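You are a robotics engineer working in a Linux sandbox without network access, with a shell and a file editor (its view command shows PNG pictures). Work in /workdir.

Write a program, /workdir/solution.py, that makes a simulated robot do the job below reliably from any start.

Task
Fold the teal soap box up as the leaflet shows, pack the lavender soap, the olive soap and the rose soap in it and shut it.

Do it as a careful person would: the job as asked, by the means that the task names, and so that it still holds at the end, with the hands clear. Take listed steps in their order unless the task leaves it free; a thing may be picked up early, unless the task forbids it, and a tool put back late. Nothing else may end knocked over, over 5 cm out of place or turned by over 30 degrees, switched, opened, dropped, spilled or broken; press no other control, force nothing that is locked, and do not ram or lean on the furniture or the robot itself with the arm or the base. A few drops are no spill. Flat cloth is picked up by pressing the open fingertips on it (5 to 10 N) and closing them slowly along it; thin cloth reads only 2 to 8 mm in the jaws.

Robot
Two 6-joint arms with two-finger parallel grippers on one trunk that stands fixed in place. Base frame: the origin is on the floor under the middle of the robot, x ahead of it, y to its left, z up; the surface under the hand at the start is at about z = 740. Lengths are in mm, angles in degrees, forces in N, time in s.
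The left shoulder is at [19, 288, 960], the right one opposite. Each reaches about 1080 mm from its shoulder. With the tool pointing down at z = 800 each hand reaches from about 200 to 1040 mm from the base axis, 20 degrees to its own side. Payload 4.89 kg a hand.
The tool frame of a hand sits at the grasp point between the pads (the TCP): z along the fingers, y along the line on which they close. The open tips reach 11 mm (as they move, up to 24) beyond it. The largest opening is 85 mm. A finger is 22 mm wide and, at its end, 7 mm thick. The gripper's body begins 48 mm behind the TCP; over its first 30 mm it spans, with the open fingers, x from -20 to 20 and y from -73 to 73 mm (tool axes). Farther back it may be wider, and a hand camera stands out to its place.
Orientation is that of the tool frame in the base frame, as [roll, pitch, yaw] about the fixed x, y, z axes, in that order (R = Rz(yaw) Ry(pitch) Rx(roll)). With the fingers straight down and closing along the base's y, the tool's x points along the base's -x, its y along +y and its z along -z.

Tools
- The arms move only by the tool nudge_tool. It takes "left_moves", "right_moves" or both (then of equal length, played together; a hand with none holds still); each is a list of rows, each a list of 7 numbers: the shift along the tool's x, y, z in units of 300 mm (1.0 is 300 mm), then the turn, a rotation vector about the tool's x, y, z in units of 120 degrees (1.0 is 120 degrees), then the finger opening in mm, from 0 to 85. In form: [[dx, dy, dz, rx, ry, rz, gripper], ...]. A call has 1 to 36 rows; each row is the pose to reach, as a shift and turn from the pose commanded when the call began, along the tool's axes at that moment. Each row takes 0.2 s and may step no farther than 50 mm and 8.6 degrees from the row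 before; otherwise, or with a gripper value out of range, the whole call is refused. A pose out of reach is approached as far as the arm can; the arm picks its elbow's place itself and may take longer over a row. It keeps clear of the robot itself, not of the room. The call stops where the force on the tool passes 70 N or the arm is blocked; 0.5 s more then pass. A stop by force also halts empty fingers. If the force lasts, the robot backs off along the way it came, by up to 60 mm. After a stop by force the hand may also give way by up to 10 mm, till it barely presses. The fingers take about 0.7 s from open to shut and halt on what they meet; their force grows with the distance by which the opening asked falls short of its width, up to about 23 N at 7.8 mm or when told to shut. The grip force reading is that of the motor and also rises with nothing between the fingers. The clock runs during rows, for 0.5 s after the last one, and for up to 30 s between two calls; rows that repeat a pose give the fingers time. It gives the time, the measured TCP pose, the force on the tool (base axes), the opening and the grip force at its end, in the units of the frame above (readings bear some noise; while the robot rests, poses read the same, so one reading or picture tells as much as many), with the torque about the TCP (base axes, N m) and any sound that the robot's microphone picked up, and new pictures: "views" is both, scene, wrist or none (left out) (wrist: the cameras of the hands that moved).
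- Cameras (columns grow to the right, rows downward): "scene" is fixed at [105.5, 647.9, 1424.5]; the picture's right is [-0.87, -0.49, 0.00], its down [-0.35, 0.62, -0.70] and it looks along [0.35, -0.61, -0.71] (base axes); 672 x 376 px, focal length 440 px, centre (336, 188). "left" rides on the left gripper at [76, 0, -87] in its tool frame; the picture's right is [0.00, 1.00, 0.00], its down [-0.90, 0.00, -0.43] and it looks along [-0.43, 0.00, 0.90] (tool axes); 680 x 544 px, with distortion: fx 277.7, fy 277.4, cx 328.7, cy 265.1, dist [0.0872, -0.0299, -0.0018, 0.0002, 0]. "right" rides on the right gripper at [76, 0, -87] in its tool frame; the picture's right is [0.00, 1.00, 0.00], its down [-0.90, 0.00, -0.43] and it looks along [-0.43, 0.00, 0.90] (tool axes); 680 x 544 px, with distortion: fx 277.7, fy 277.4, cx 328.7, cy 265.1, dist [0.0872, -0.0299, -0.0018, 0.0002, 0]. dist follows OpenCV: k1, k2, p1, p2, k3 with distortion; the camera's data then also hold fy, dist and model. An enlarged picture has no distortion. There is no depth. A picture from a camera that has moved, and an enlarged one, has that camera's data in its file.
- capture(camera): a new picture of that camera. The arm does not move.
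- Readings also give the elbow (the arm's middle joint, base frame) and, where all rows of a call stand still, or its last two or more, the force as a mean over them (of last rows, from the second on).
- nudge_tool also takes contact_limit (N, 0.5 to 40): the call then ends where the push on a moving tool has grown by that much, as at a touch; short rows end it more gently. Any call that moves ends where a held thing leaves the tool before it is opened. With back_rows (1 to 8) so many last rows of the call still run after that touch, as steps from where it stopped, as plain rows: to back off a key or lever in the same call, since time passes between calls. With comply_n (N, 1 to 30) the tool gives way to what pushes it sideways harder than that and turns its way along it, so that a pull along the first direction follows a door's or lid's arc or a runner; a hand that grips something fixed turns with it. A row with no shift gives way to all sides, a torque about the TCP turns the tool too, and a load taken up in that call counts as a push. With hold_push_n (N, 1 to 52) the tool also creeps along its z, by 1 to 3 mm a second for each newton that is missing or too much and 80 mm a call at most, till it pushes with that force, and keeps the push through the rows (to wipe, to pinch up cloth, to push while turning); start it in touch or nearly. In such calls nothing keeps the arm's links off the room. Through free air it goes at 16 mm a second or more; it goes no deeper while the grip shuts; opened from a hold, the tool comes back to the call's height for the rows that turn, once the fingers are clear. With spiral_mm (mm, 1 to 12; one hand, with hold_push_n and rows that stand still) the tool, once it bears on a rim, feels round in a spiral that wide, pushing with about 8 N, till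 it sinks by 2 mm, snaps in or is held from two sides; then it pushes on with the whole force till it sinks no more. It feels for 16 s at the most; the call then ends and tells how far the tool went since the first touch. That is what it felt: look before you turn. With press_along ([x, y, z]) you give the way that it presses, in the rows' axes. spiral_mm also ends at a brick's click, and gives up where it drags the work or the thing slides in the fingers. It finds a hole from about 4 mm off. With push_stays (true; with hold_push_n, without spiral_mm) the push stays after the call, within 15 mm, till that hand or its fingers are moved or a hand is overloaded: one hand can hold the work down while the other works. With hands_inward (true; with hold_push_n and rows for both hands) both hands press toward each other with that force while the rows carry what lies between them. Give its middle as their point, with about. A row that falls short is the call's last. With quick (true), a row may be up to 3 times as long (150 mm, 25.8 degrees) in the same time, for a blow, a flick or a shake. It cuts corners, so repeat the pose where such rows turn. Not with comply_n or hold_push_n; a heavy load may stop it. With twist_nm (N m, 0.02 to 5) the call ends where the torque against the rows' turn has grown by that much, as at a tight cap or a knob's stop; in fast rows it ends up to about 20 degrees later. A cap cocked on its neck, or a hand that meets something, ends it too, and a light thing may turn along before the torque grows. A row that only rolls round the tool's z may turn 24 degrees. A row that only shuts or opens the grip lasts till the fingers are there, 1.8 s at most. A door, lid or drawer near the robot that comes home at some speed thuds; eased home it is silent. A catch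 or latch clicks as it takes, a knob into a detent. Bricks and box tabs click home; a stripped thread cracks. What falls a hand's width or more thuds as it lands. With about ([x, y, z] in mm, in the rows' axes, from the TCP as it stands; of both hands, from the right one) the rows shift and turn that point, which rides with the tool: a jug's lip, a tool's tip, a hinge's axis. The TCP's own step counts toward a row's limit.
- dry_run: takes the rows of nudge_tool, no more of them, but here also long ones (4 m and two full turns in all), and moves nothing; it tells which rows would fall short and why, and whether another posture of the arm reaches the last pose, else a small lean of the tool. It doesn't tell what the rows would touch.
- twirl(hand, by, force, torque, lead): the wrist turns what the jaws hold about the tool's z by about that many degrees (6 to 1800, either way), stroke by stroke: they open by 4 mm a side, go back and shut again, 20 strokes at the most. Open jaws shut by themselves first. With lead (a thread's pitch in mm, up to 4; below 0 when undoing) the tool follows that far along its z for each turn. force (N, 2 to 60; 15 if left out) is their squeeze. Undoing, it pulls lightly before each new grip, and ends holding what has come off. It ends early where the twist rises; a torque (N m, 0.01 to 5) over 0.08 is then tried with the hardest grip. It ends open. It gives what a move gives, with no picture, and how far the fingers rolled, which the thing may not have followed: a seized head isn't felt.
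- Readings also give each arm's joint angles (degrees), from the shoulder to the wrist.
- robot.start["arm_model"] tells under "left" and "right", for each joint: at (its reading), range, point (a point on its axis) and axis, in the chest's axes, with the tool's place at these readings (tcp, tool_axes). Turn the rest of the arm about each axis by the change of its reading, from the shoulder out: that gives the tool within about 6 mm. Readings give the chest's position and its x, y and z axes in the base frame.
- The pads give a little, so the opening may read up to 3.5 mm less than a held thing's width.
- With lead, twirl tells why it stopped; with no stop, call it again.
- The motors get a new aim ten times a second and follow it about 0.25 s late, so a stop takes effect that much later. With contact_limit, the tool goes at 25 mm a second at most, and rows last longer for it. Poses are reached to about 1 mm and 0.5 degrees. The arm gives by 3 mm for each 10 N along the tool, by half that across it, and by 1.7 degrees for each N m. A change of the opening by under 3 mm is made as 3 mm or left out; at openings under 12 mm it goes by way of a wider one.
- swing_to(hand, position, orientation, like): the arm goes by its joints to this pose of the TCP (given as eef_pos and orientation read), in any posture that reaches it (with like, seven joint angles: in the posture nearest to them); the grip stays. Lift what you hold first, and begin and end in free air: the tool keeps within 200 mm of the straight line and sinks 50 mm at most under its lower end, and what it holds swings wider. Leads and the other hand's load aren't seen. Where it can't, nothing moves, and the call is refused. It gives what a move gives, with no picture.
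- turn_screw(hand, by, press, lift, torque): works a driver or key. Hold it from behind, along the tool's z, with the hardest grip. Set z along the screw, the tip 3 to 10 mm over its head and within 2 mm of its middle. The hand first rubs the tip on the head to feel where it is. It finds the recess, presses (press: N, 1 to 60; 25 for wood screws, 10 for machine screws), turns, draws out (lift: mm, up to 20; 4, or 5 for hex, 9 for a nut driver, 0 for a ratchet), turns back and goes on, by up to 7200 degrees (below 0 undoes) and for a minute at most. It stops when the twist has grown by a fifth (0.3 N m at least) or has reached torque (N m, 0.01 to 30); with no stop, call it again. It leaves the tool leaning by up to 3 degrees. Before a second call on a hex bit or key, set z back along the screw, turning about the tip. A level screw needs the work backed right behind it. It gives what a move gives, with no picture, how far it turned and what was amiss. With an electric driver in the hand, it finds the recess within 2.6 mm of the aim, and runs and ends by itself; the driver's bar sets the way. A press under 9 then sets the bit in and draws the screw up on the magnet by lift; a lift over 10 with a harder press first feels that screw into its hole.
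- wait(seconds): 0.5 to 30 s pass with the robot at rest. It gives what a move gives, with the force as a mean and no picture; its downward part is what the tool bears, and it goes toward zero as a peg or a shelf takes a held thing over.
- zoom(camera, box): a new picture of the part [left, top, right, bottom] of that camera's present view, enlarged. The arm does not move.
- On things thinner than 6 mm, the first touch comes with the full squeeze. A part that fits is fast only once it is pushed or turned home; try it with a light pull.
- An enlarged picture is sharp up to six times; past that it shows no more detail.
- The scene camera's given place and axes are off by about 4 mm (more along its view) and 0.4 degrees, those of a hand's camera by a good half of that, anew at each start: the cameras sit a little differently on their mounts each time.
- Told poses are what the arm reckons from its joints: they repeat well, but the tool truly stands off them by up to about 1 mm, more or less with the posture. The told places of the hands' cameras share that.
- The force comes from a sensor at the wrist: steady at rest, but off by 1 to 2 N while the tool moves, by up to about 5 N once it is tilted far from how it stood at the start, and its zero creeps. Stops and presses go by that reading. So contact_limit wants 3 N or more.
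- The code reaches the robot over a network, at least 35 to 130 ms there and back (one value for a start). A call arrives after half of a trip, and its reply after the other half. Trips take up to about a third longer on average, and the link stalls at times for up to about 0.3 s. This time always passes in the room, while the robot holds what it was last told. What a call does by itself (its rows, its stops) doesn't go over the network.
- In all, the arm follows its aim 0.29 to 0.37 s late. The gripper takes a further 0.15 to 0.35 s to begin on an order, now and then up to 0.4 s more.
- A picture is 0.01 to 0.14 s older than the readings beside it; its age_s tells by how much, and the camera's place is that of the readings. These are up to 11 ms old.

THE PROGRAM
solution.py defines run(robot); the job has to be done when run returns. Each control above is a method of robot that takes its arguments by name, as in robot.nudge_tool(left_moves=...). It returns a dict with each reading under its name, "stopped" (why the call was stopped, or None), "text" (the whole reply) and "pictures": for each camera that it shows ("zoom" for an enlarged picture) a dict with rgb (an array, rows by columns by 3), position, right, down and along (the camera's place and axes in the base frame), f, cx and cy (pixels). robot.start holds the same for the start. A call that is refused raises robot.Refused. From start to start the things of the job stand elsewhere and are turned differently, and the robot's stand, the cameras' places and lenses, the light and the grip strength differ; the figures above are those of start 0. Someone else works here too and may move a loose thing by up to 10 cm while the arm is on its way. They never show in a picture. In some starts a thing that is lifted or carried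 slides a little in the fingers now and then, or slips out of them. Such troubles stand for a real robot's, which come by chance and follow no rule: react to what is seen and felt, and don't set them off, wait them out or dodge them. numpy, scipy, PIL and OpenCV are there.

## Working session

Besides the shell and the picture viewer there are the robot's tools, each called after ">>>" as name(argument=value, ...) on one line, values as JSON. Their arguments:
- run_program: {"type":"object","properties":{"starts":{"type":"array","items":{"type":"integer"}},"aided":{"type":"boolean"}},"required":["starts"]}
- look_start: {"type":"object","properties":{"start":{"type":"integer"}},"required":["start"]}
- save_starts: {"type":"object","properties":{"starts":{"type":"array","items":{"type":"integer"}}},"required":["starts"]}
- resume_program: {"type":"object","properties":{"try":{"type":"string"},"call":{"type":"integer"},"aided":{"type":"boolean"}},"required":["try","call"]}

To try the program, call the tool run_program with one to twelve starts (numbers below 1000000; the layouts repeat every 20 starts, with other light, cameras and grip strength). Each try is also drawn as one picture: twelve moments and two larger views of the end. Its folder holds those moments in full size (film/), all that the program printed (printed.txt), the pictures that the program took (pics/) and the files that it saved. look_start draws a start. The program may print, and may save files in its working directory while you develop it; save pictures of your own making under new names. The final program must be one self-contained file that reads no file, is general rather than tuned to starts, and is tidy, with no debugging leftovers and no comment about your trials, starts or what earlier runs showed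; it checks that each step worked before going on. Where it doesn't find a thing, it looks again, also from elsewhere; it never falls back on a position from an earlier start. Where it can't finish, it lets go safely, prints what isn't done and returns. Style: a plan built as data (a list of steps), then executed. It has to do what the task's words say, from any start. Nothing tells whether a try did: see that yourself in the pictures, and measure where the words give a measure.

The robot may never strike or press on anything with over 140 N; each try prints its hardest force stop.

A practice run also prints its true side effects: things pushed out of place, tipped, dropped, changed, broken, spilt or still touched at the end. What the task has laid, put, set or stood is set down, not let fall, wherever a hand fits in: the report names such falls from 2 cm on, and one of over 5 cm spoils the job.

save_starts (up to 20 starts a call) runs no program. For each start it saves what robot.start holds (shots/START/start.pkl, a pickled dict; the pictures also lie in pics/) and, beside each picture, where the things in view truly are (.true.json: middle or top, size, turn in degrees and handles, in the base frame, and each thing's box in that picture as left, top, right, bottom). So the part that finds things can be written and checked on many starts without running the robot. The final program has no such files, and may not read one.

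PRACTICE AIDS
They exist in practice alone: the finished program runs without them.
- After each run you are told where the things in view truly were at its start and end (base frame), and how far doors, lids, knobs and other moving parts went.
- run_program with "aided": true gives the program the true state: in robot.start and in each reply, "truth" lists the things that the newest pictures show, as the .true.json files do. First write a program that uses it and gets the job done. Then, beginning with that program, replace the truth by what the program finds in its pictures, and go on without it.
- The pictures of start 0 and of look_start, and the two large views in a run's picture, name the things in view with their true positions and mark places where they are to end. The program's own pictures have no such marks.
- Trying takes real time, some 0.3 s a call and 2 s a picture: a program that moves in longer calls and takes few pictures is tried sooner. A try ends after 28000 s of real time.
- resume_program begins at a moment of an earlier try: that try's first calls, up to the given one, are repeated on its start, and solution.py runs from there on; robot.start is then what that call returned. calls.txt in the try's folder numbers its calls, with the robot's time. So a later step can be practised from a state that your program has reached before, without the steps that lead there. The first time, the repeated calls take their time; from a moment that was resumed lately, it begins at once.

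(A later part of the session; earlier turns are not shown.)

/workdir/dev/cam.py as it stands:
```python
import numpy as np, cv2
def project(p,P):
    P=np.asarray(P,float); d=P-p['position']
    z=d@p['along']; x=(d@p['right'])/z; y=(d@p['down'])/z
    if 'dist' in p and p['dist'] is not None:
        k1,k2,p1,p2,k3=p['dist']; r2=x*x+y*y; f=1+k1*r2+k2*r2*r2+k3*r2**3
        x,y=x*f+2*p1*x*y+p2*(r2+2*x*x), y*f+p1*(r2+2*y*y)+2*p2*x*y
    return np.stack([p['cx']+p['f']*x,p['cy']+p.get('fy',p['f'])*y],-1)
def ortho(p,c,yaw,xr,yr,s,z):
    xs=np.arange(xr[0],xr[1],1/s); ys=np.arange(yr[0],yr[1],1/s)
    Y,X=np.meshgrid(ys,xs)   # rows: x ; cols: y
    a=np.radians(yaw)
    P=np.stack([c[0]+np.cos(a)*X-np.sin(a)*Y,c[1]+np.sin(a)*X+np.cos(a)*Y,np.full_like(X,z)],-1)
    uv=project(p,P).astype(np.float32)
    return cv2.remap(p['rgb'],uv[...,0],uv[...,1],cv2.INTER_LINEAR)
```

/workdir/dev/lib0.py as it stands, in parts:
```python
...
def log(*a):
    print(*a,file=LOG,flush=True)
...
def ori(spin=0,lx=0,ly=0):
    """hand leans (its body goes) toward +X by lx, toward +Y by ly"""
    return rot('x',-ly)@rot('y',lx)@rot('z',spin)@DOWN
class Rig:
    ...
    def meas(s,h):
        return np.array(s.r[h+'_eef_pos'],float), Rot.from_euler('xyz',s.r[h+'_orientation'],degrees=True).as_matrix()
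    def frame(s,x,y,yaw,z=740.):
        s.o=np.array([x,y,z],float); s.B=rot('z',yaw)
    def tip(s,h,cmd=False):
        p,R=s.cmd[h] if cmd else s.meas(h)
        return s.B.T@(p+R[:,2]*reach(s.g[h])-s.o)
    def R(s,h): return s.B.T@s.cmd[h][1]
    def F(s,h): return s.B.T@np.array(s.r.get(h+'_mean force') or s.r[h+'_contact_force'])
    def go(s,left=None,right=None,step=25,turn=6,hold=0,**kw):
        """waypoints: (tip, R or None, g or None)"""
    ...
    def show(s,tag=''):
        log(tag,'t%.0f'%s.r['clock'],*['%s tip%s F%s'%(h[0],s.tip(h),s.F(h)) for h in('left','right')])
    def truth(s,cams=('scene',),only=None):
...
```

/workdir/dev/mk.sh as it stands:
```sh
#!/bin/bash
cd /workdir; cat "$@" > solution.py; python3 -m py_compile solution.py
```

```bash
cd /workdir; cat > dev/last.sh <<'E'
#!/bin/bash
cd /workdir; d=$(ls -d runs/* | tail -1); echo $d; cat $d/log.txt
E
chmod +x dev/last.sh; dev/last.sh
```

```text
runs/004_start10
above t5 l tip[-29.4  39.9  12.1] F[0.1 0.9 0.6] r tip[169.8 -20.4   9.1] F[-0.4 -0.4 -1.5]
   stopped: stopped in row 8 (left hand): the force on the tool changed by as much as was asked; the commanded pose now lies on the row's line, as far along as the tool got
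left touch t8 l tip[-29.6  39.9   6.1] F[ 0.8 -1.6  2. ] r tip[169.8 -20.5   9.2] F[-0.8 -0.  -1.3]
left press t9 l tip[-29.6  39.9   5. ] F[ 0.1 -0.9  6.5] r tip[169.7 -20.4   9.3] F[-0.6 -0.1 -1. ]
   stopped: stopped in row 7 (right hand): the force on the tool changed by as much as was asked; the commanded pose now lies on the row's line, as far along as the tool got
right touch t11 l tip[-29.5  40.2   5.8] F[ 0.  -1.4  2.1] r tip[169.7 -20.6   3.2] F[-0.5 -0.  -0.5]
upright t13 l tip[-29.5  40.2   5.8] F[-0.1 -1.5  2.1] r tip[169.6 -20.2  12.1] F[-0.9  0.2 -1.1]
   stopped: stopped in row 16 (right hand): the force on the tool changed by as much as was asked; the commanded pose now lies on the row's line, as far along as the tool got
right touch t17 l tip[-29.5  40.3   6.1] F[-0.2 -1.5  1.1] r tip[169.7 -20.   -0.3] F[-0.3 -0.  -0.1]
up t19 l tip[-29.5  40.3   6.1] F[-0.3 -1.3  0.8] r tip[169.6 -20.   -0.3] F[-0.2 -0.2 -0.5]
near t20 l tip[-29.5  40.3   6.1] F[-0.4 -1.2  0.7] r tip[157.4 -20.5  -0.4] F[-1.1  0.7 -0.3]
   stopped: stopped in row 16 (right hand): the force on the tool changed by as much as was asked; the commanded pose now lies on the row's line, as far along as the tool got
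edge t24 l tip[-29.7  40.4   6.3] F[-0.5 -1.1  0.1] r tip[148.7 -20.2   1.6] F[-0.2 -0.3  2.9]
press t26 l tip[-29.7  40.4   6.3] F[-0.3 -1.   0. ] r tip[148.7 -20.2   1.4] F[ 0.1 -0.7  3.9]
       {} ([443.0, -34.0, 742.0], -1.0, 0)
arc 3 t27 l tip[-29.7  40.4   6.3] F[-0.5 -1.   0.1] r tip[148.6 -20.    2.5] F[ 0.   0.2 -0.1]
       {} ([443.0, -34.0, 742.0], -1.0, 0)
arc 6 t29 l tip[-29.7  40.4   6.3] F[-0.5 -1.   0.1] r tip[148.8 -20.    4.4] F[-0.4  0.5 -1. ]
       {} ([443.0, -34.0, 742.0], -1.0, 0)
arc 10 t31 l tip[-29.7  40.4   6.3] F[-0.5 -1.   0. ] r tip[148.2 -20.2   7.9] F[-0.3  0.9 -1. ]
       {} ([443.0, -34.0, 742.0], -1.0, 0)
arc 15 t32 l tip[-29.7  40.4   6.3] F[-0.5 -1.   0.1] r tip[147.6 -19.6  11.6] F[-0.6  0.5 -1. ]
       {} ([443.0, -34.0, 742.0], -1.0, 0)
arc 20 t34 l tip[-29.7  40.4   6.3] F[-0.5 -1.   0. ] r tip[146.3 -20.4  15.4] F[-0.7  0.2 -0.6]
       {} ([443.0, -34.0, 742.0], -1.0, 0)
arc 25 t36 l tip[-29.7  40.4   6.3] F[-0.4 -0.9  0.1] r tip[144.7 -20.3  18.4] F[-0.6  0.6 -1.4]
       {} ([443.0, -34.0, 742.0], -1.0, 0)
arc 30 t37 l tip[-29.7  40.4   6.3] F[-0.5 -1.   0.1] r tip[142.9 -19.7  22.2] F[ 0.   0.4 -1.3]
       {} ([443.0, -34.0, 742.0], -1.0, 0)
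arc 40 t39 l tip[-29.7  40.4   6.3] F[-0.4 -0.9  0.1] r tip[138.6 -20.1  29.1] F[-0.5  0.3 -1. ]
       {} ([443.0, -34.0, 742.0], -1.0, 0)
arc 50 t41 l tip[-29.7  40.4   6.3] F[-0.4 -0.9  0.1] r tip[132.9 -20.3  34.3] F[-0.3  0.5 -0.7]
       {} ([443.0, -34.0, 742.0], -1.0, 0)
arc 60 t43 l tip[-29.7  40.4   6.3] F[-0.4 -1.   0.1] r tip[126.4 -19.9  38.7] F[-0.9 -0.  -0.9]
       {} ([443.0, -34.0, 742.0], -1.0, 0)
rel t46 l tip[-29.7  40.4   6.3] F[-0.5 -1.   0.1] r tip[156.  -19.7  38.8] F[-0.8  0.3 -0.9]
       {} ([443.0, -34.0, 742.0], -1.0, 0)
       {} ([443.0, -34.0, 742.0], -1.0, 0)
```

```bash
cd /workdir; ls runs/004_start10/pics | grep png | tr '\n' ' '; python3 - <<'E'
from PIL import Image
import glob
z=sorted(glob.glob('runs/004_start10/pics/*zoom.png'))[0]
a=Image.open(z); b=Image.open('runs/004_start10/film/05_'+[f for f in __import__('os').listdir('runs/004_start10/film') if f.startswith('05_')][0][3:])
print(a.size,b.size)
M=Image.new('RGB',(a.width+b.width,max(a.height,b.height))); M.paste(a,(0,0)); M.paste(b,(a.width,0)); M.save('/tmp/a.png')
E
```

```text
000_left.png 000_right.png 000_scene.png 015_scene.png 016_zoom.png 018_scene.png 020_scene.png 022_scene.png 024_scene.png 026_scene.png 028_scene.png 030_scene.png 032_scene.png 034_scene.png 036_scene.png 038_scene.png 041_scene.png (680, 545) (640, 400)
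```

View /tmp/a.png

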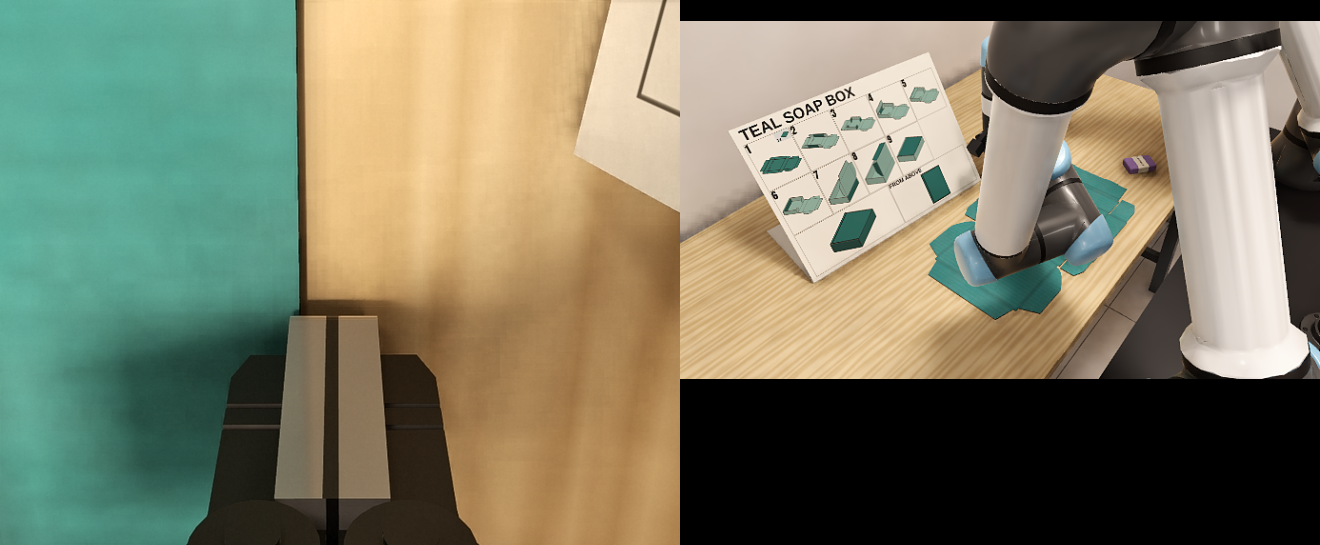

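```bash
cd /workdir
cat > dev/e1.py <<'E'
def run(robot):
    g=Rig(robot); g.frame(445.3,-35,-0.45)
    g.go(left=[((20,40,100),ori(0,-10,25),0),((20,40,10),)],right=[((170,-20,100),ori(-90,0,0),0),((160,-20,4),)])
    g.show('above')
    g.go(left=[(None,)],hold=8,hold_push_n=20,push_stays=True); g.show('left hold')
    g.go(right=[((160,-20,-5),)],contact_limit=4,step=1); g.show('right touch')
    z=g.tip('right')[2]
    for dz in [0,-0.5,-1,-0.5,0,0.5,0]:
        g.go(right=[((160,-20,z+dz),)],hold=3); g.show('dz %s'%dz)
    for x in [157,155,154.5,154,153.5,153,152.5,152,151.5]:
        g.go(right=[((x,-20,z),)],hold=3); g.show('x %s'%x)
        if g.F('right')[0]>4: break
    robot.zoom(camera='right',box=[270,240,390,336])
    p=g.tip('right',True)
    for a in [2,4,7,10,15,20,25,30,40,50,60]:
        t=np.radians(a)
        g.go(right=[(p+[45*(np.cos(t)-1),0,45*np.sin(t)],)],hold=3,step=2); g.show('arc %d'%a); g.truth(['right'])
    g.go(right=[(g.tip('right',True)+[30,0,0],)],hold=2,step=5); g.show('rel'); g.truth(['right'])
    robot.wait(seconds=10); g.truth(['right'])
E
dev/mk.sh dev/lib0.py dev/e1.py
```

```text
(no output)
```

>>> run_program(starts=[10], aided=true)

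```text
start 10: the program ran to its end; ended at 68 s after 45 calls; force stops 0; side effects: wr gift box is still touched; picture: runs/005_start10/film.png
truly, at the start (base frame, mm): teal soap box middle [445.0, -35.0, 741.0], turned 0.0 degrees; lavender soap middle [360.0, -290.0, 749.0], turned 50.0 degrees; teal soap box inside top [445.0, -33.0, 743.0], turned 0.0 degrees; olive soap middle [611.0, -320.0, 749.0], turned 108.0 degrees; rose soap middle [611.0, -222.0, 749.0], turned -158.0 degrees; teal soap box right back ear middle [570.0, 58.0, 741.0], turned to 0.0 degrees (shut 90.0, open 0.0); box leaflet middle [745.0, 173.0, 873.0], turned -97.0 degrees; teal soap box right lid wing middle [561.0, 151.0, 741.0], turned to 0.0 degrees (shut 90.0, open 0.0); teal soap box right side middle [570.0, -36.0, 741.0], turned to 0.0 degrees (shut 90.0, open 0.0); teal soap box back wall middle [446.0, 60.0, 741.0], turned to -0.0 degrees (shut 90.0, open 0.0); teal soap box lid middle [447.0, 149.0, 741.0], turned to -0.0 degrees (shut 90.0, open 0.0); teal soap box lid flap middle [448.0, 233.0, 741.0], turned to 0.0 degrees (shut 90.0, open 0.0); teal soap box right front ear middle [569.0, -132.0, 741.0], turned to -0.0 degrees (shut 90.0, open 0.0); teal soap box front wall middle [445.0, -129.0, 741.0], turned to -0.0 degrees (shut 90.0, open 0.0); teal soap box left back ear middle [322.0, 60.0, 741.0], turned to 0.0 degrees (shut 90.0, open 0.0); teal soap box left lid wing middle [333.0, 152.0, 741.0], turned to 0.0 degrees (shut 90.0, open 0.0)
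truly, at the end (base frame, mm): teal soap box middle [448.0, -39.0, 741.0], turned -1.0 degrees; lavender soap middle [360.0, -290.0, 749.0], turned 50.0 degrees; teal soap box inside top [448.0, -37.0, 743.0], turned -1.0 degrees; olive soap middle [611.0, -320.0, 749.0], turned 108.0 degrees; rose soap middle [611.0, -222.0, 749.0], turned -158.0 degrees; teal soap box back wall middle [449.0, 56.0, 742.0], turned to 0.0 degrees (shut 90.0, open 0.0); teal soap box right side middle [572.0, -40.0, 742.0], turned to 0.0 degrees (shut 90.0, open 0.0); teal soap box right front ear middle [570.0, -137.0, 742.0], turned to 0.0 degrees (shut 90.0, open 0.0); teal soap box right back ear middle [573.0, 53.0, 742.0], turned to 0.0 degrees (shut 90.0, open 0.0); teal soap box lid middle [450.0, 145.0, 742.0], turned to -0.0 degrees (shut 90.0, open 0.0); teal soap box front wall middle [446.0, -133.0, 742.0], turned to -0.0 degrees (shut 90.0, open 0.0); teal soap box left back ear middle [325.0, 57.0, 742.0], turned to 0.0 degrees (shut 90.0, open 0.0); teal soap box left side middle [323.0, -37.0, 742.0], turned to 0.0 degrees (shut 90.0, open 0.0); teal soap box wall top middle [446.0, -159.0, 742.0], turned to -0.0 degrees (shut 90.0, open 0.0); teal soap box right lid wing middle [564.0, 146.0, 742.0], turned to 0.0 degrees (shut 90.0, open 0.0); teal soap box left lid wing middle [336.0, 149.0, 742.0], turned to 0.0 degrees (shut 90.0, open 0.0)
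truly, parts that move: teal soap box right back ear turns from 90 (shut) to 0 (open) degrees: 0 at the start, 0 to 0 on the way, 0 at the end; teal soap box right lid wing turns from 90 (shut) to 0 (open) degrees: 0 at the start, 0 to 0 on the way, 0 at the end; teal soap box right side turns from 90 (shut) to 0 (open) degrees: 0 at the start, 0 to 8.6 on the way, 0 at the end; teal soap box back wall turns from 90 (shut) to 0 (open) degrees: -0 at the start, -0 to -0 on the way, 0 at the end; teal soap box lid turns from 90 (shut) to 0 (open) degrees: -0 at the start, -0 to -0 on the way, -0 at the end; teal soap box lid flap turns from 90 (shut) to 0 (open) degrees: 0 at the start, 0 to 0 on the way, 0 at the end; teal soap box right front ear turns from 90 (shut) to 0 (open) degrees: -0 at the start, -0 to -0 on the way, 0 at the end; teal soap box front wall turns from 90 (shut) to 0 (open) degrees: -0 at the start, -0 to -0 on the way, -0 at the end
```

```bash
cd /workdir; dev/last.sh
```

```text
runs/005_start10
above t5 l tip[20.1 40.3 10.3] F[0.7 0.7 1. ] r tip[159.8 -20.5   3.8] F[-0.5 -0.1 -1.2]
left hold t8 l tip[21.4 36.1  4.7] F[-3.2  4.2 13.9] r tip[159.3 -20.3   3.7] F[-0.7  0.1 -0.9]
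   stopped: stopped in row 7 (right hand): the force on the tool changed by as much as was asked; the commanded pose now lies on the row's line, as far along as the tool got
right touch t10 l tip[21.6 35.8  4.8] F[-4.8  4.7 19.4] r tip[159.3 -20.2  -0.5] F[-1.   0.3 -0.8]
dz 0 t11 l tip[21.7 35.7  4.8] F[-4.4  4.2 19.4] r tip[159.4 -20.2  -0.3] F[-0.9  0.2 -0.6]
dz -0.5 t13 l tip[21.8 35.7  4.9] F[-2.9  4.  18.7] r tip[160.4 -20.3  -0.4] F[-0.4  0.3  1.1]
dz -1 t15 l tip[21.8 35.6  4.9] F[-1.6  4.4 19. ] r tip[160.4 -20.2  -0.4] F[0.7 0.1 1.6]
dz -0.5 t16 l tip[21.9 35.6  4.7] F[-1.6  4.1 18.9] r tip[160.4 -20.2  -0.4] F[0.6 0.1 1.6]
dz 0 t18 l tip[22.  35.5  4.7] F[-1.5  3.7 18.9] r tip[160.  -20.2  -0.3] F[-0.4  0.4 -0.2]
dz 0.5 t19 l tip[22.  35.4  4.6] F[-3.5  2.7 19.2] r tip[160.  -20.2  -0.2] F[-0.6  0.5 -0.6]
dz 0 t21 l tip[22.1 35.3  4.6] F[-3.4  2.5 19.1] r tip[160.  -20.2  -0.2] F[-0.6  0.5 -0.5]
x 157 t22 l tip[22.1 35.3  4.6] F[-3.2  2.4 19. ] r tip[157.  -19.9  -0. ] F[-0.4  0.5 -0.5]
x 155 t24 l tip[22.2 35.2  4.6] F[-3.1  2.2 19. ] r tip[154.8 -20.1  -0.1] F[-0.5  0.2 -0.2]
x 154.5 t26 l tip[22.2 35.2  4.6] F[-3.   2.1 18.9] r tip[154.8 -20.1  -0.2] F[-0.4  0.2 -0.2]
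x 154 t27 l tip[22.3 35.2  4.6] F[-2.8  2.  18.9] r tip[154.8 -20.1  -0.2] F[-0.4  0.1 -0.2]
x 153.5 t29 l tip[22.3 35.1  4.6] F[-2.8  1.8 18.9] r tip[154.6 -20.4  -0.4] F[1.9 1.2 0.6]
x 153 t30 l tip[22.3 35.1  4.6] F[-2.9  1.8 19. ] r tip[154.5 -20.4  -0.2] F[ 3.9  0.3 -0.6]
x 152.5 t32 l tip[22.3 35.   4.6] F[-2.9  1.7 19. ] r tip[154.4 -20.5  -0.2] F[ 4.   0.  -0.6]
x 152 t33 l tip[22.3 35.   4.6] F[-2.9  1.5 19. ] r tip[154.3 -20.5  -0.4] F[4.4 0.2 0.2]
arc 2 t35 l tip[22.3 35.   4.6] F[-3.8  2.4 20.8] r tip[153.9 -20.6   1.2] F[ 4.3  0.4 -1.1]
       {'rs': 1.9} ([447.0, -38.0, 741.0], -1.0, 0)
arc 4 t37 l tip[22.2 34.8  4.6] F[-4.3  2.6 21.7] r tip[153.9 -20.5   2.4] F[ 3.7  0.  -1.1]
       {'rs': 3.5} ([447.0, -38.0, 741.0], -1.0, 0)
arc 7 t39 l tip[22.2 34.7  4.6] F[-4.4  2.4 21.6] r tip[153.8 -20.9   4.4] F[ 3.6  0.4 -2.1]
       {'rs': 6.3} ([447.0, -38.0, 741.0], -1.0, 0)
arc 10 t40 l tip[22.2 34.7  4.6] F[-4.4  2.4 21.7] r tip[153.3 -20.7   6.5] F[ 5.1 -1.1 -2.4]
       {'rs': 8.6} ([447.0, -38.0, 741.0], -1.0, 0)
arc 15 t42 l tip[22.2 34.6  4.6] F[-4.1  2.2 21.5] r tip[150.4 -20.4  11. ] F[ 1.   0.2 -1.1]
       {} ([447.0, -38.0, 741.0], -1.0, 0)
arc 20 t44 l tip[22.3 34.6  4.6] F[-3.8  2.  21.4] r tip[149.6 -20.1  14.9] F[-0.2  0.6 -0.9]
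       {} ([447.0, -38.0, 741.0], -1.0, 0)
arc 25 t46 l tip[22.4 34.5  4.6] F[-3.6  1.9 21.3] r tip[147.8 -20.2  18.4] F[-0.5  0.3 -1.2]
       {} ([447.0, -38.0, 741.0], -1.0, 0)
arc 30 t48 l tip[22.4 34.5  4.6] F[-3.4  1.8 21.3] r tip[146.2 -20.6  21.4] F[-0.4  0.6 -0.6]
       {} ([447.0, -38.0, 741.0], -1.0, 0)
arc 40 t50 l tip[22.5 34.5  4.6] F[-3.3  1.6 21.2] r tip[141.4 -19.8  28.7] F[-0.4  0.  -0.7]
       {} ([447.0, -38.0, 741.0], -1.0, 0)
arc 50 t52 l tip[22.5 34.4  4.6] F[-3.   1.5 21.1] r tip[136.2 -20.2  34. ] F[-0.8  0.2 -0.8]
       {} ([447.0, -38.0, 741.0], -1.0, 0)
arc 60 t55 l tip[22.6 34.4  4.6] F[-2.9  1.4 21.1] r tip[129.7 -20.5  38.5] F[-0.6  0.1 -0.6]
       {} ([447.0, -38.0, 741.0], -1.0, 0)
rel t57 l tip[22.7 34.4  4.6] F[-1.5  1.8 20.3] r tip[159.7 -20.2  38.3] F[-1.1  0.4 -0.7]
       {} ([448.0, -38.0, 741.0], -1.0, 0)
       {} ([448.0, -39.0, 741.0], -1.0, 0)
```

```bash
cd /workdir; cat >> dev/lib0.py <<'E'
    def press(s,h,n,d=(0,0,-1),stays=True,rows=8):
        a=[float(v) for v in s.R(h).T@np.array(d,float)]
        s.go(**{h:[(None,)]},hold=rows,hold_push_n=n,push_stays=stays,press_along=a)
E
cat > dev/e1.py <<'E'
def run(robot):
    g=Rig(robot); g.frame(445.3,-35,-0.45)
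    g.go(left=[((40,40,100),ori(0,-10,25),0),((40,40,8),)],right=[((170,-20,100),ori(-90,0,0),0),((160,-20,4),)])
    g.press('left',30); g.show('left hold')
    g.go(right=[((160,-20,-5),)],contact_limit=4,step=1); g.show('right touch')
    z=g.tip('right')[2]
    for x in [156,154,153,152,151,150,149]:
        g.go(right=[((x,-20,z),)],hold=3); g.show('x %s'%x)
        if g.F('right')[0]>10: break
    robot.zoom(camera='right',box=[270,240,390,336])
    p=g.tip('right',True)
    for a in [5,10,15,20,25,30,40,50,60]:
        t=np.radians(a)
        g.go(right=[(p+[45*(np.cos(t)-1),0,45*np.sin(t)],)],hold=3,step=2); g.show('arc %d'%a); g.truth(['right'])
    g.go(right=[(g.tip('right',True)+[30,0,0],)],hold=2,step=5); g.show('rel'); g.truth(['right'])
    robot.wait(seconds=10); g.truth(['right'])
E
dev/mk.sh dev/lib0.py dev/e1.py
```

```text
(no output)
```

>>> run_program(starts=[10], aided=true)

```text
start 10: the program ran to its end; ended at 52 s after 33 calls; force stops 0; side effects: wr gift box is still touched; picture: runs/006_start10/film.png
truly, at the start (base frame, mm): teal soap box middle [445.0, -35.0, 741.0], turned 0.0 degrees; lavender soap middle [360.0, -290.0, 749.0], turned 50.0 degrees; teal soap box inside top [445.0, -33.0, 743.0], turned 0.0 degrees; olive soap middle [611.0, -320.0, 749.0], turned 108.0 degrees; rose soap middle [611.0, -222.0, 749.0], turned -158.0 degrees; teal soap box right back ear middle [570.0, 58.0, 741.0], turned to 0.0 degrees (shut 90.0, open 0.0); box leaflet middle [745.0, 173.0, 873.0], turned -97.0 degrees; teal soap box right lid wing middle [561.0, 151.0, 741.0], turned to 0.0 degrees (shut 90.0, open 0.0); teal soap box right side middle [570.0, -36.0, 741.0], turned to 0.0 degrees (shut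 90.0, open 0.0); teal soap box back wall middle [446.0, 60.0, 741.0], turned to -0.0 degrees (shut 90.0, open 0.0); teal soap box lid middle [447.0, 149.0, 741.0], turned to -0.0 degrees (shut 90.0, open 0.0); teal soap box lid flap middle [448.0, 233.0, 741.0], turned to 0.0 degrees (shut 90.0, open 0.0); teal soap box right front ear middle [569.0, -132.0, 741.0], turned to -0.0 degrees (shut 90.0, open 0.0); teal soap box front wall middle [445.0, -129.0, 741.0], turned to -0.0 degrees (shut 90.0, open 0.0); teal soap box left back ear middle [322.0, 60.0, 741.0], turned to 0.0 degrees (shut 90.0, open 0.0); teal soap box left lid wing middle [333.0, 152.0, 741.0], turned to 0.0 degrees (shut 90.0, open 0.0)
truly, at the end (base frame, mm): teal soap box middle [446.0, -35.0, 741.0], turned -1.0 degrees; lavender soap middle [360.0, -290.0, 749.0], turned 50.0 degrees; teal soap box inside top [446.0, -33.0, 743.0], turned -1.0 degrees; olive soap middle [611.0, -320.0, 749.0], turned 108.0 degrees; rose soap middle [611.0, -222.0, 749.0], turned -158.0 degrees; teal soap box back wall middle [447.0, 59.0, 741.0], turned to 0.0 degrees (shut 90.0, open 0.0); teal soap box right side middle [570.0, -37.0, 742.0], turned to 1.6 degrees (shut 90.0, open 0.0); teal soap box right back ear middle [571.0, 57.0, 742.0], turned to 0.0 degrees (shut 90.0, open 0.0); teal soap box right front ear middle [568.0, -134.0, 742.0], turned to -0.0 degrees (shut 90.0, open 0.0); teal soap box lid middle [449.0, 148.0, 742.0], turned to -0.0 degrees (shut 90.0, open 0.0); teal soap box front wall middle [445.0, -129.0, 742.0], turned to -0.0 degrees (shut 90.0, open 0.0); teal soap box right lid wing middle [563.0, 149.0, 742.0], turned to 0.0 degrees (shut 90.0, open 0.0); teal soap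 box left back ear middle [323.0, 60.0, 742.0], turned to 0.0 degrees (shut 90.0, open 0.0); teal soap box left side middle [322.0, -33.0, 742.0], turned to 0.0 degrees (shut 90.0, open 0.0); teal soap box wall top middle [444.0, -155.0, 742.0], turned to -0.0 degrees (shut 90.0, open 0.0); teal soap box inner wall middle [444.0, -181.0, 742.0], turned to -0.0 degrees (shut 90.0, open 0.0)
truly, parts that move: teal soap box right back ear turns from 90 (shut) to 0 (open) degrees: 0 at the start, 0 to 0 on the way, 0 at the end; teal soap box right lid wing turns from 90 (shut) to 0 (open) degrees: 0 at the start, 0 to 0 on the way, 0 at the end; teal soap box right side turns from 90 (shut) to 0 (open) degrees: 0 at the start, 0 to 13.6 on the way, 1.6 at the end; teal soap box back wall turns from 90 (shut) to 0 (open) degrees: -0 at the start, -0 to -0 on the way, 0 at the end; teal soap box lid turns from 90 (shut) to 0 (open) degrees: -0 at the start, -0 to -0 on the way, -0 at the end; teal soap box lid flap turns from 90 (shut) to 0 (open) degrees: 0 at the start, 0 to 0 on the way, 0 at the end; teal soap box right front ear turns from 90 (shut) to 0 (open) degrees: -0 at the start, -0 to -0 on the way, -0 at the end; teal soap box front wall turns from 90 (shut) to 0 (open) degrees: -0 at the start, -0 to -0 on the way, -0 at the end
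```

```bash
cd /workdir; dev/last.sh
```

```text
runs/006_start10
left hold t8 l tip[39.8 40.1  4.7] F[-3.5  2.7 23.7] r tip[159.1 -20.5   3.8] F[-0.7  0.2 -1. ]
   stopped: stopped in row 8 (right hand): the force on the tool changed by as much as was asked; the commanded pose now lies on the row's line, as far along as the tool got
right touch t10 l tip[39.8 40.1  4.7] F[-4.7  2.7 29.8] r tip[159.  -20.4  -0.4] F[-0.8 -0.  -1. ]
x 156 t12 l tip[39.9 40.1  4.7] F[-4.6  2.9 29.8] r tip[156.1 -20.   -0.2] F[-0.3 -0.1 -0.3]
x 154 t13 l tip[39.9 40.1  4.7] F[-4.5  2.8 29.7] r tip[154.5 -19.8  -0.4] F[-0.5 -0.6  0. ]
x 153 t15 l tip[40.  40.   4.7] F[-4.3  2.7 29.7] r tip[153.3 -20.3  -0. ] F[-0.8 -0.1 -0.9]
x 152 t16 l tip[40.  40.   4.7] F[-4.3  2.6 29.7] r tip[153.2 -20.3  -0.3] F[ 0.1 -0.2 -0.1]
x 151 t18 l tip[40.  40.   4.7] F[-4.4  2.5 29.9] r tip[152.8 -20.4  -0.1] F[ 3.4 -0.5 -1.4]
x 150 t20 l tip[40.  40.   4.7] F[-4.3  2.5 29.9] r tip[152.7 -20.4  -0.3] F[ 4.1 -0.5 -0.6]
x 149 t21 l tip[40.  40.   4.7] F[-4.5  2.5 29.9] r tip[152.3 -20.7  -0.2] F[ 6.9 -0.7 -0.9]
arc 5 t23 l tip[39.9 39.9  4.7] F[-4.7  2.4 30. ] r tip[151.7 -20.9   3.5] F[ 8.2  0.1 -1.9]
       {'rs': 5.2} ([446.0, -35.0, 741.0], -1.0, 0)
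arc 10 t25 l tip[39.9 39.8  4.7] F[-5.   2.2 30. ] r tip[151.4 -20.7   6.6] F[ 8.4  0.2 -2.7]
       {'rs': 9.2} ([445.0, -35.0, 741.0], -1.0, 0)
arc 15 t27 l tip[39.8 39.8  4.7] F[-5.1  2.1 30. ] r tip[150.6 -21.1   9.9] F[ 7.3 -0.8 -2.5]
       {'rs': 13.6} ([445.0, -35.0, 741.0], -1.0, 0)
arc 20 t29 l tip[39.8 39.7  4.7] F[-4.9  2.  29.8] r tip[146.6 -19.9  15. ] F[ 3.7 -0.2 -2. ]
       {'rs': 1.6} ([445.0, -35.0, 741.0], -1.0, 0)
arc 25 t30 l tip[39.9 39.8  4.7] F[-4.5  1.8 29.7] r tip[144.7 -19.9  18.4] F[-0.4  0.8 -0.9]
       {'rs': 1.6} ([445.0, -35.0, 741.0], -1.0, 0)
arc 30 t32 l tip[39.9 39.7  4.7] F[-4.3  1.7 29.6] r tip[143.4 -20.3  21.8] F[-0.6  0.6 -1.1]
       {'rs': 1.6} ([445.0, -35.0, 741.0], -1.0, 0)
arc 40 t34 l tip[40.  39.7  4.7] F[-4.1  1.6 29.6] r tip[139.  -19.5  28.4] F[-0.6  0.3 -0.5]
       {'rs': 1.6} ([446.0, -35.0, 741.0], -1.0, 0)
arc 50 t37 l tip[40.1 39.7  4.7] F[-3.9  1.5 29.6] r tip[133.3 -20.5  33.7] F[-0.9  0.1 -0.1]
       {'rs': 1.6} ([446.0, -35.0, 741.0], -1.0, 0)
arc 60 t39 l tip[40.2 39.7  4.7] F[-3.7  1.4 29.6] r tip[127.  -20.1  38.9] F[-0.4  0.3 -1.4]
       {'rs': 1.6} ([446.0, -35.0, 741.0], -1.0, 0)
rel t42 l tip[40.2 39.7  4.7] F[-3.5  1.3 29.6] r tip[157.  -19.9  37.9] F[-0.6  0.2 -0.6]
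       {'rs': 1.6} ([446.0, -35.0, 741.0], -1.0, 0)
       {'rs': 1.6} ([446.0, -35.0, 741.0], -1.0, 0)
```

```bash
cd /workdir
cat > dev/e1.py <<'E'
def run(robot):
    g=Rig(robot); g.frame(445.3,-35,-0.45); out={}
    g.go(left=[((0,120,150),ori(90,0,0),0)],right=[((0,-130,230),ori(90,0,-65),85)],hold=3)
    out['a']=robot.zoom(camera='right',box=[230,200,430,360])['pictures']; out['ap']=g.meas('left')
    g.go(left=[((0,120,150),ori(0,0,0),0)],hold=3)
    out['b']=robot.zoom(camera='right',box=[230,200,430,360])['pictures']; out['bp']=g.meas('left')
    pickle.dump(out,open('out.pkl','wb'))
    g.go(right=[((100,-200,200),ori(90,0,0),0)])
    g.go(left=[((0,40,100),ori(0,-10,25),0),((0,40,8),)],right=[((170,-20,100),ori(90,0,0),0),((160,-20,4),)])
    g.press('left',35); g.show('left hold')
    g.go(right=[((160,-20,-5),)],contact_limit=4,step=1); g.show('right touch')
    z=g.tip('right')[2]
    g.go(right=[((155,-20,z),)],hold=1)
    g.press('right',14,(-1,0,0),stays=False); g.show('edge')
    p=g.tip('right',True)
    arc=[(p+[45*(np.cos(t)-1),0,45*np.sin(t)],) for t in np.radians(np.arange(0,36,2.5))]
    a=[float(v) for v in g.R('right').T@np.array([-1.,0,0])]
    g.go(right=[(None,)]*3+arc,hold_push_n=14,press_along=a); g.show('arc'); g.truth(['right'])
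    g.go(right=[(g.tip('right')+[15,0,0],),((160,-20,3),)],hold=2,step=5); g.show('rel'); g.truth(['right'])
    for a0,a1 in [(20,45),(45,70),(70,88)]:
        arc=[((101.5+7+45*np.cos(t)+1.4*np.sin(t)-2,-20,max(3,45*np.sin(t)-8)),) for t in np.radians(np.linspace(a0,a1,6))]
        g.go(right=arc,hold=3,step=5); g.show('push %d'%a1); g.truth(['right'])
    for x in [105,102,100]:
        g.go(right=[((x,-20,37),)],hold=3); g.show('x %d'%x); g.truth(['right'])
    g.go(right=[((130,-20,37),)],hold=2,step=5); g.show('rel'); g.truth(['right'])
    robot.wait(seconds=20); g.truth(['right'])
    g.go(right=[((130,-100,200),)])
    g.press('left',8,stays=False); g.show('light')
    a=[float(v) for v in g.R('left').T@np.array([0,0,-1.])]
    g.go(left=[(g.tip('left',True)+[-20,120,0],)],step=6,hold_push_n=8,press_along=a); g.show('drag')
    g.go(left=[(g.tip('left')+[0,0,150],)]); g.truth(['left'])
E
dev/mk.sh dev/lib0.py dev/e1.py
```

```text
(no output)
```

>>> run_program(starts=[10], aided=true)

```text
start 10: the program ran to its end; ended at 81 s after 35 calls; force stops 0; side effects: none; picture: runs/007_start10/film.png
truly, at the start (base frame, mm): teal soap box middle [445.0, -35.0, 741.0], turned 0.0 degrees; lavender soap middle [360.0, -290.0, 749.0], turned 50.0 degrees; teal soap box inside top [445.0, -33.0, 743.0], turned 0.0 degrees; olive soap middle [611.0, -320.0, 749.0], turned 108.0 degrees; rose soap middle [611.0, -222.0, 749.0], turned -158.0 degrees; teal soap box right back ear middle [570.0, 58.0, 741.0], turned to 0.0 degrees (shut 90.0, open 0.0); box leaflet middle [745.0, 173.0, 873.0], turned -97.0 degrees; teal soap box right lid wing middle [561.0, 151.0, 741.0], turned to 0.0 degrees (shut 90.0, open 0.0); teal soap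 box right side middle [570.0, -36.0, 741.0], turned to 0.0 degrees (shut 90.0, open 0.0); teal soap box back wall middle [446.0, 60.0, 741.0], turned to -0.0 degrees (shut 90.0, open 0.0); teal soap box lid middle [447.0, 149.0, 741.0], turned to -0.0 degrees (shut 90.0, open 0.0); teal soap box lid flap middle [448.0, 233.0, 741.0], turned to 0.0 degrees (shut 90.0, open 0.0); teal soap box right front ear middle [569.0, -132.0, 741.0], turned to -0.0 degrees (shut 90.0, open 0.0); teal soap box front wall middle [445.0, -129.0, 741.0], turned to -0.0 degrees (shut 90.0, open 0.0); teal soap box left back ear middle [322.0, 60.0, 741.0], turned to 0.0 degrees (shut 90.0, open 0.0); teal soap box left lid wing middle [333.0, 152.0, 741.0], turned to 0.0 degrees (shut 90.0, open 0.0)
truly, at the end (base frame, mm): teal soap box middle [428.0, 68.0, 742.0], turned -2.0 degrees; lavender soap middle [360.0, -290.0, 749.0], turned 50.0 degrees; teal soap box inside top [428.0, 69.0, 743.0], turned -2.0 degrees; olive soap middle [611.0, -320.0, 749.0], turned 108.0 degrees; rose soap middle [611.0, -222.0, 749.0], turned -158.0 degrees; teal soap box back wall middle [432.0, 162.0, 742.0], turned to -0.0 degrees (shut 90.0, open 0.0); teal soap box right back ear middle [545.0, 156.0, 761.0], turned to 0.0 degrees (shut 90.0, open 0.0); teal soap box right side middle [541.0, 63.0, 761.0], turned to 60.3 degrees (shut 90.0, open 0.0); teal soap box left back ear middle [308.0, 166.0, 742.0], turned to 0.0 degrees (shut 90.0, open 0.0); teal soap box lid middle [436.0, 251.0, 742.0], turned to -0.0 degrees (shut 90.0, open 0.0); teal soap box left side middle [304.0, 73.0, 742.0], turned to 0.0 degrees (shut 90.0, open 0.0); teal soap box right front ear middle [536.0,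 -34.0, 761.0], turned to -0.0 degrees (shut 90.0, open 0.0); teal soap box left lid wing middle [322.0, 258.0, 742.0], turned to 0.0 degrees (shut 90.0, open 0.0); teal soap box front wall middle [424.0, -27.0, 742.0], turned to 0.0 degrees (shut 90.0, open 0.0); teal soap box right lid wing middle [550.0, 249.0, 742.0], turned to 0.0 degrees (shut 90.0, open 0.0); teal soap box wall top middle [423.0, -52.0, 742.0], turned to -0.0 degrees (shut 90.0, open 0.0)
truly, parts that move: teal soap box right back ear turns from 90 (shut) to 0 (open) degrees: 0 at the start, 0 to 0 on the way, 0 at the end; teal soap box right lid wing turns from 90 (shut) to 0 (open) degrees: 0 at the start, 0 to 0 on the way, 0 at the end; teal soap box right side turns from 90 (shut) to 0 (open) degrees: 0 at the start, 0 to 109.7 on the way, 60.3 at the end; teal soap box back wall turns from 90 (shut) to 0 (open) degrees: -0 at the start, -0 to -0 on the way, -0 at the end; teal soap box lid turns from 90 (shut) to 0 (open) degrees: -0 at the start, -0 to -0 on the way, -0 at the end; teal soap box lid flap turns from 90 (shut) to 0 (open) degrees: 0 at the start, 0 to 0 on the way, 0 at the end; teal soap box right front ear turns from 90 (shut) to 0 (open) degrees: -0 at the start, -0 to -0 on the way, -0 at the end; teal soap box front wall turns from 90 (shut) to 0 (open) degrees: -0 at the start, -0 to -0 on the way, 0 at the end
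```

```bash
cd /workdir; dev/last.sh; python3 - <<'E'
import pickle,sys,glob,numpy as np,cv2
sys.path.insert(0,'dev')
from cam import *
from PIL import Image
o=pickle.load(open(sorted(glob.glob('runs/*'))[-1]+'/out.pkl','rb'))
ims=[]
for k,ax in(('a',1),('b',0)):
    p,R=o[k+'p']; s=4
    u,v=np.meshgrid(np.arange(-70,70,1/s),np.arange(-90,35,1/s))
    P=p+u[...,None]*R[:,ax]+v[...,None]*R[:,2]
    uv=project(o[k]['zoom'],P).astype(np.float32)
    im=cv2.remap(o[k]['zoom']['rgb'],uv[...,0],uv[...,1],1)
    im=(255*(im/255.)**0.55).astype(np.uint8)
    for z in range(-80,35,10): cv2.line(im,(0,(z+90)*s),(20,(z+90)*s),(255,0,0)); cv2.putText(im,str(z),(22,(z+90)*s+4),0,0.4,(255,0,0))
    for x in range(-60,70,10): cv2.line(im,((x+70)*s,485),((x+70)*s,500),(255,0,0))
    ims.append(im)
Image.fromarray(np.hstack(ims)).save('/tmp/a.png')
E
```

```text
runs/007_start10
left hold t18 l tip[-0.2 40.   4.4] F[-4.5  2.3 27.8] r tip[159.6 -20.3   3.9] F[-0.3  0.3 -0.3]
   stopped: stopped in row 8 (right hand): the force on the tool changed by as much as was asked; the commanded pose now lies on the row's line, as far along as the tool got
right touch t21 l tip[-0.1 40.   4.4] F[-5.3  2.6 35.8] r tip[159.  -20.2  -0.3] F[-1.4  0.5 -0.7]
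edge t24 l tip[-0.3 39.8  4.5] F[-5.8  2.4 35.9] r tip[151.2 -21.1   1.1] F[11.1  1.2 -0.6]
arc t29 l tip[-0.6 39.7  4.4] F[-6.7  2.4 35.9] r tip[141.4 -21.4  26.9] F[ 8.3 -1.   1.1]
       {'rs': 38.1} ([445.0, -35.0, 741.0], -1.0, 0)
rel t32 l tip[-0.5 39.7  4.5] F[-6.4  1.9 35.7] r tip[156.8 -18.6   2. ] F[1.4 0.2 0.7]
       {'rs': 9.9} ([445.0, -35.0, 741.0], -1.0, 0)
push 45 t35 l tip[-0.8 39.5  4.2] F[-7.3  1.8 35.9] r tip[142.2 -19.   27.9] F[13.5 -0.   8.2]
       {'rs': 48.0} ([444.0, -35.0, 741.0], -1.0, 0)
push 70 t37 l tip[-0.9 39.5  4.2] F[-7.   1.7 35.7] r tip[122.6 -18.9  38.5] F[ 6.6 -0.5 10.8]
       {'rs': 76.4} ([444.0, -35.0, 741.0], -1.0, 0)
push 88 t40 l tip[-0.8 39.5  4.2] F[-6.9  1.6 35.7] r tip[107.3 -18.9  39.7] F[ 1.7 -0.2  8.1]
       {'rs': 96.6} ([444.0, -35.0, 741.0], -1.0, 0)
x 105 t42 l tip[-0.8 39.5  4.2] F[-6.8  1.6 35.7] r tip[102.3 -18.7  39.2] F[1.4 0.6 6.8]
       {'rs': 102.5} ([444.0, -35.0, 741.0], -1.0, 0)
x 102 t43 l tip[-0.7 39.5  4.2] F[-6.8  1.5 35.8] r tip[ 99.3 -18.7  38.5] F[0.8 0.5 4.2]
       {'rs': 106.8} ([444.0, -35.0, 741.0], -1.0, 0)
x 100 t45 l tip[-0.7 39.5  4.2] F[-6.7  1.5 35.7] r tip[ 97.1 -18.7  37.8] F[0.4 0.3 3.7]
       {'rs': 109.7} ([445.0, -35.0, 741.0], -1.0, 0)
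rel t47 l tip[-0.7 39.5  4.2] F[-6.6  1.6 35.8] r tip[127.2 -19.   36.8] F[ 0.8 -0.4  2.5]
       {'rs': 70.5} ([445.0, -35.0, 741.0], -1.0, 0)
       {'rs': 70.6} ([445.0, -35.0, 741.0], -1.0, 0)
light t74 l tip[-0.1 39.5  5. ] F[-2.4  0.6 11.4] r tip[129.9 -98.4 198.3] F[-0.7  0.6 -0.8]
drag t79 l tip[-19.6 158.5   5.1] F[ 0.6 -3.7  7.4] r tip[129.9 -98.5 198.2] F[-0.6  0.6 -0.7]
       {'rs': 60.3} ([428.0, 68.0, 742.0], -2.0, 0)
```

View /tmp/a.png

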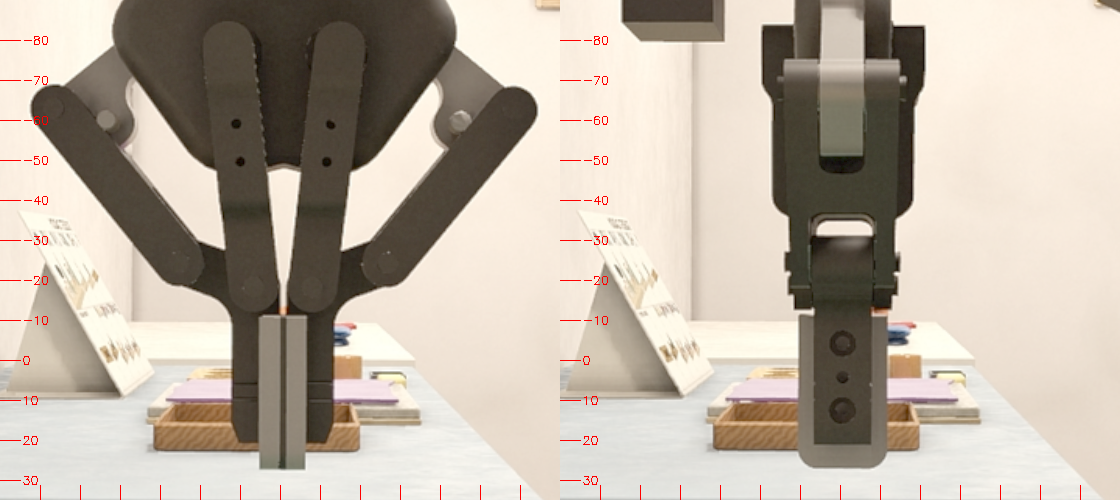

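```bash
cd /workdir
cat > dev/e1.py <<'E'
def sidept(a,r=35):
    t=np.radians(a)
    if a<=90: return (101.5+11+45*np.cos(t)+1.4*np.sin(t),-20,max(1.5,1.4+45*np.sin(t)-10))
    return (101.5+11+r*np.cos(t)+1.4*np.sin(t),-20,1.4+r*np.sin(t)-1.4*np.cos(t))
def run(robot):
    g=Rig(robot); g.frame(445.3,-35,-0.45); out={}
    g.go(left=[((-50,40,100),ori(0,-15,25),0),((-50,40,10),)],right=[((170,-20,100),ori(0,0,0),0),((164,-20,4),)])
    g.press('left',35); g.show('left hold')
    g.go(right=[((164,-20,-5),)],contact_limit=4,step=1); g.show('right touch')
    z=g.tip('right')[2]
    g.go(right=[((160,-20,z),)],hold=1)
    g.press('right',14,(-1,0,0),stays=False); g.show('edge')
    p=g.tip('right',True)
    arc=[(p+[45*(np.cos(t)-1),0,45*np.sin(t)],) for t in np.radians(np.arange(0,36,2.5))]
    a=[float(v) for v in g.R('right').T@np.array([-1.,0,0])]
    g.go(right=[(None,)]*3+arc,hold_push_n=14,press_along=a); g.show('arc'); g.truth(['right'])
    g.go(right=[(g.tip('right')+[25,0,0],),((170,-20,3),)],hold=2,step=5); g.show('rel'); g.truth(['right'])
    def push(a0,a1):
        n=max(2,int(abs(a1-a0)/6))
        g.go(right=[(sidept(a),) for a in np.linspace(a0,a1,n)],hold=3,step=8); g.show('push %d'%a1); g.truth(['right'])
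    def rel(a1,a0):
        n=max(2,int(abs(a1-a0)/10))
        g.go(right=[(sidept(a),) for a in np.linspace(a1,a0,n)],hold=2,step=10); g.show('rel'); g.truth(['right'])
    push(10,50); push(50,90); rel(90,20)
    robot.wait(seconds=20); g.truth(['right'])
    push(20,90)
    for k in range(3):
        g.r=robot.wait(seconds=10); g.show('held')
    push(90,75); push(75,60); rel(60,20)
    push(20,90); push(90,120); rel(120,40)
    push(40,90); push(90,150); rel(150,60)
    push(60,172); rel(172,70)
    robot.wait(seconds=20); g.truth(['right'])
E
dev/mk.sh dev/lib0.py dev/e1.py
```

```text
(no output)
```

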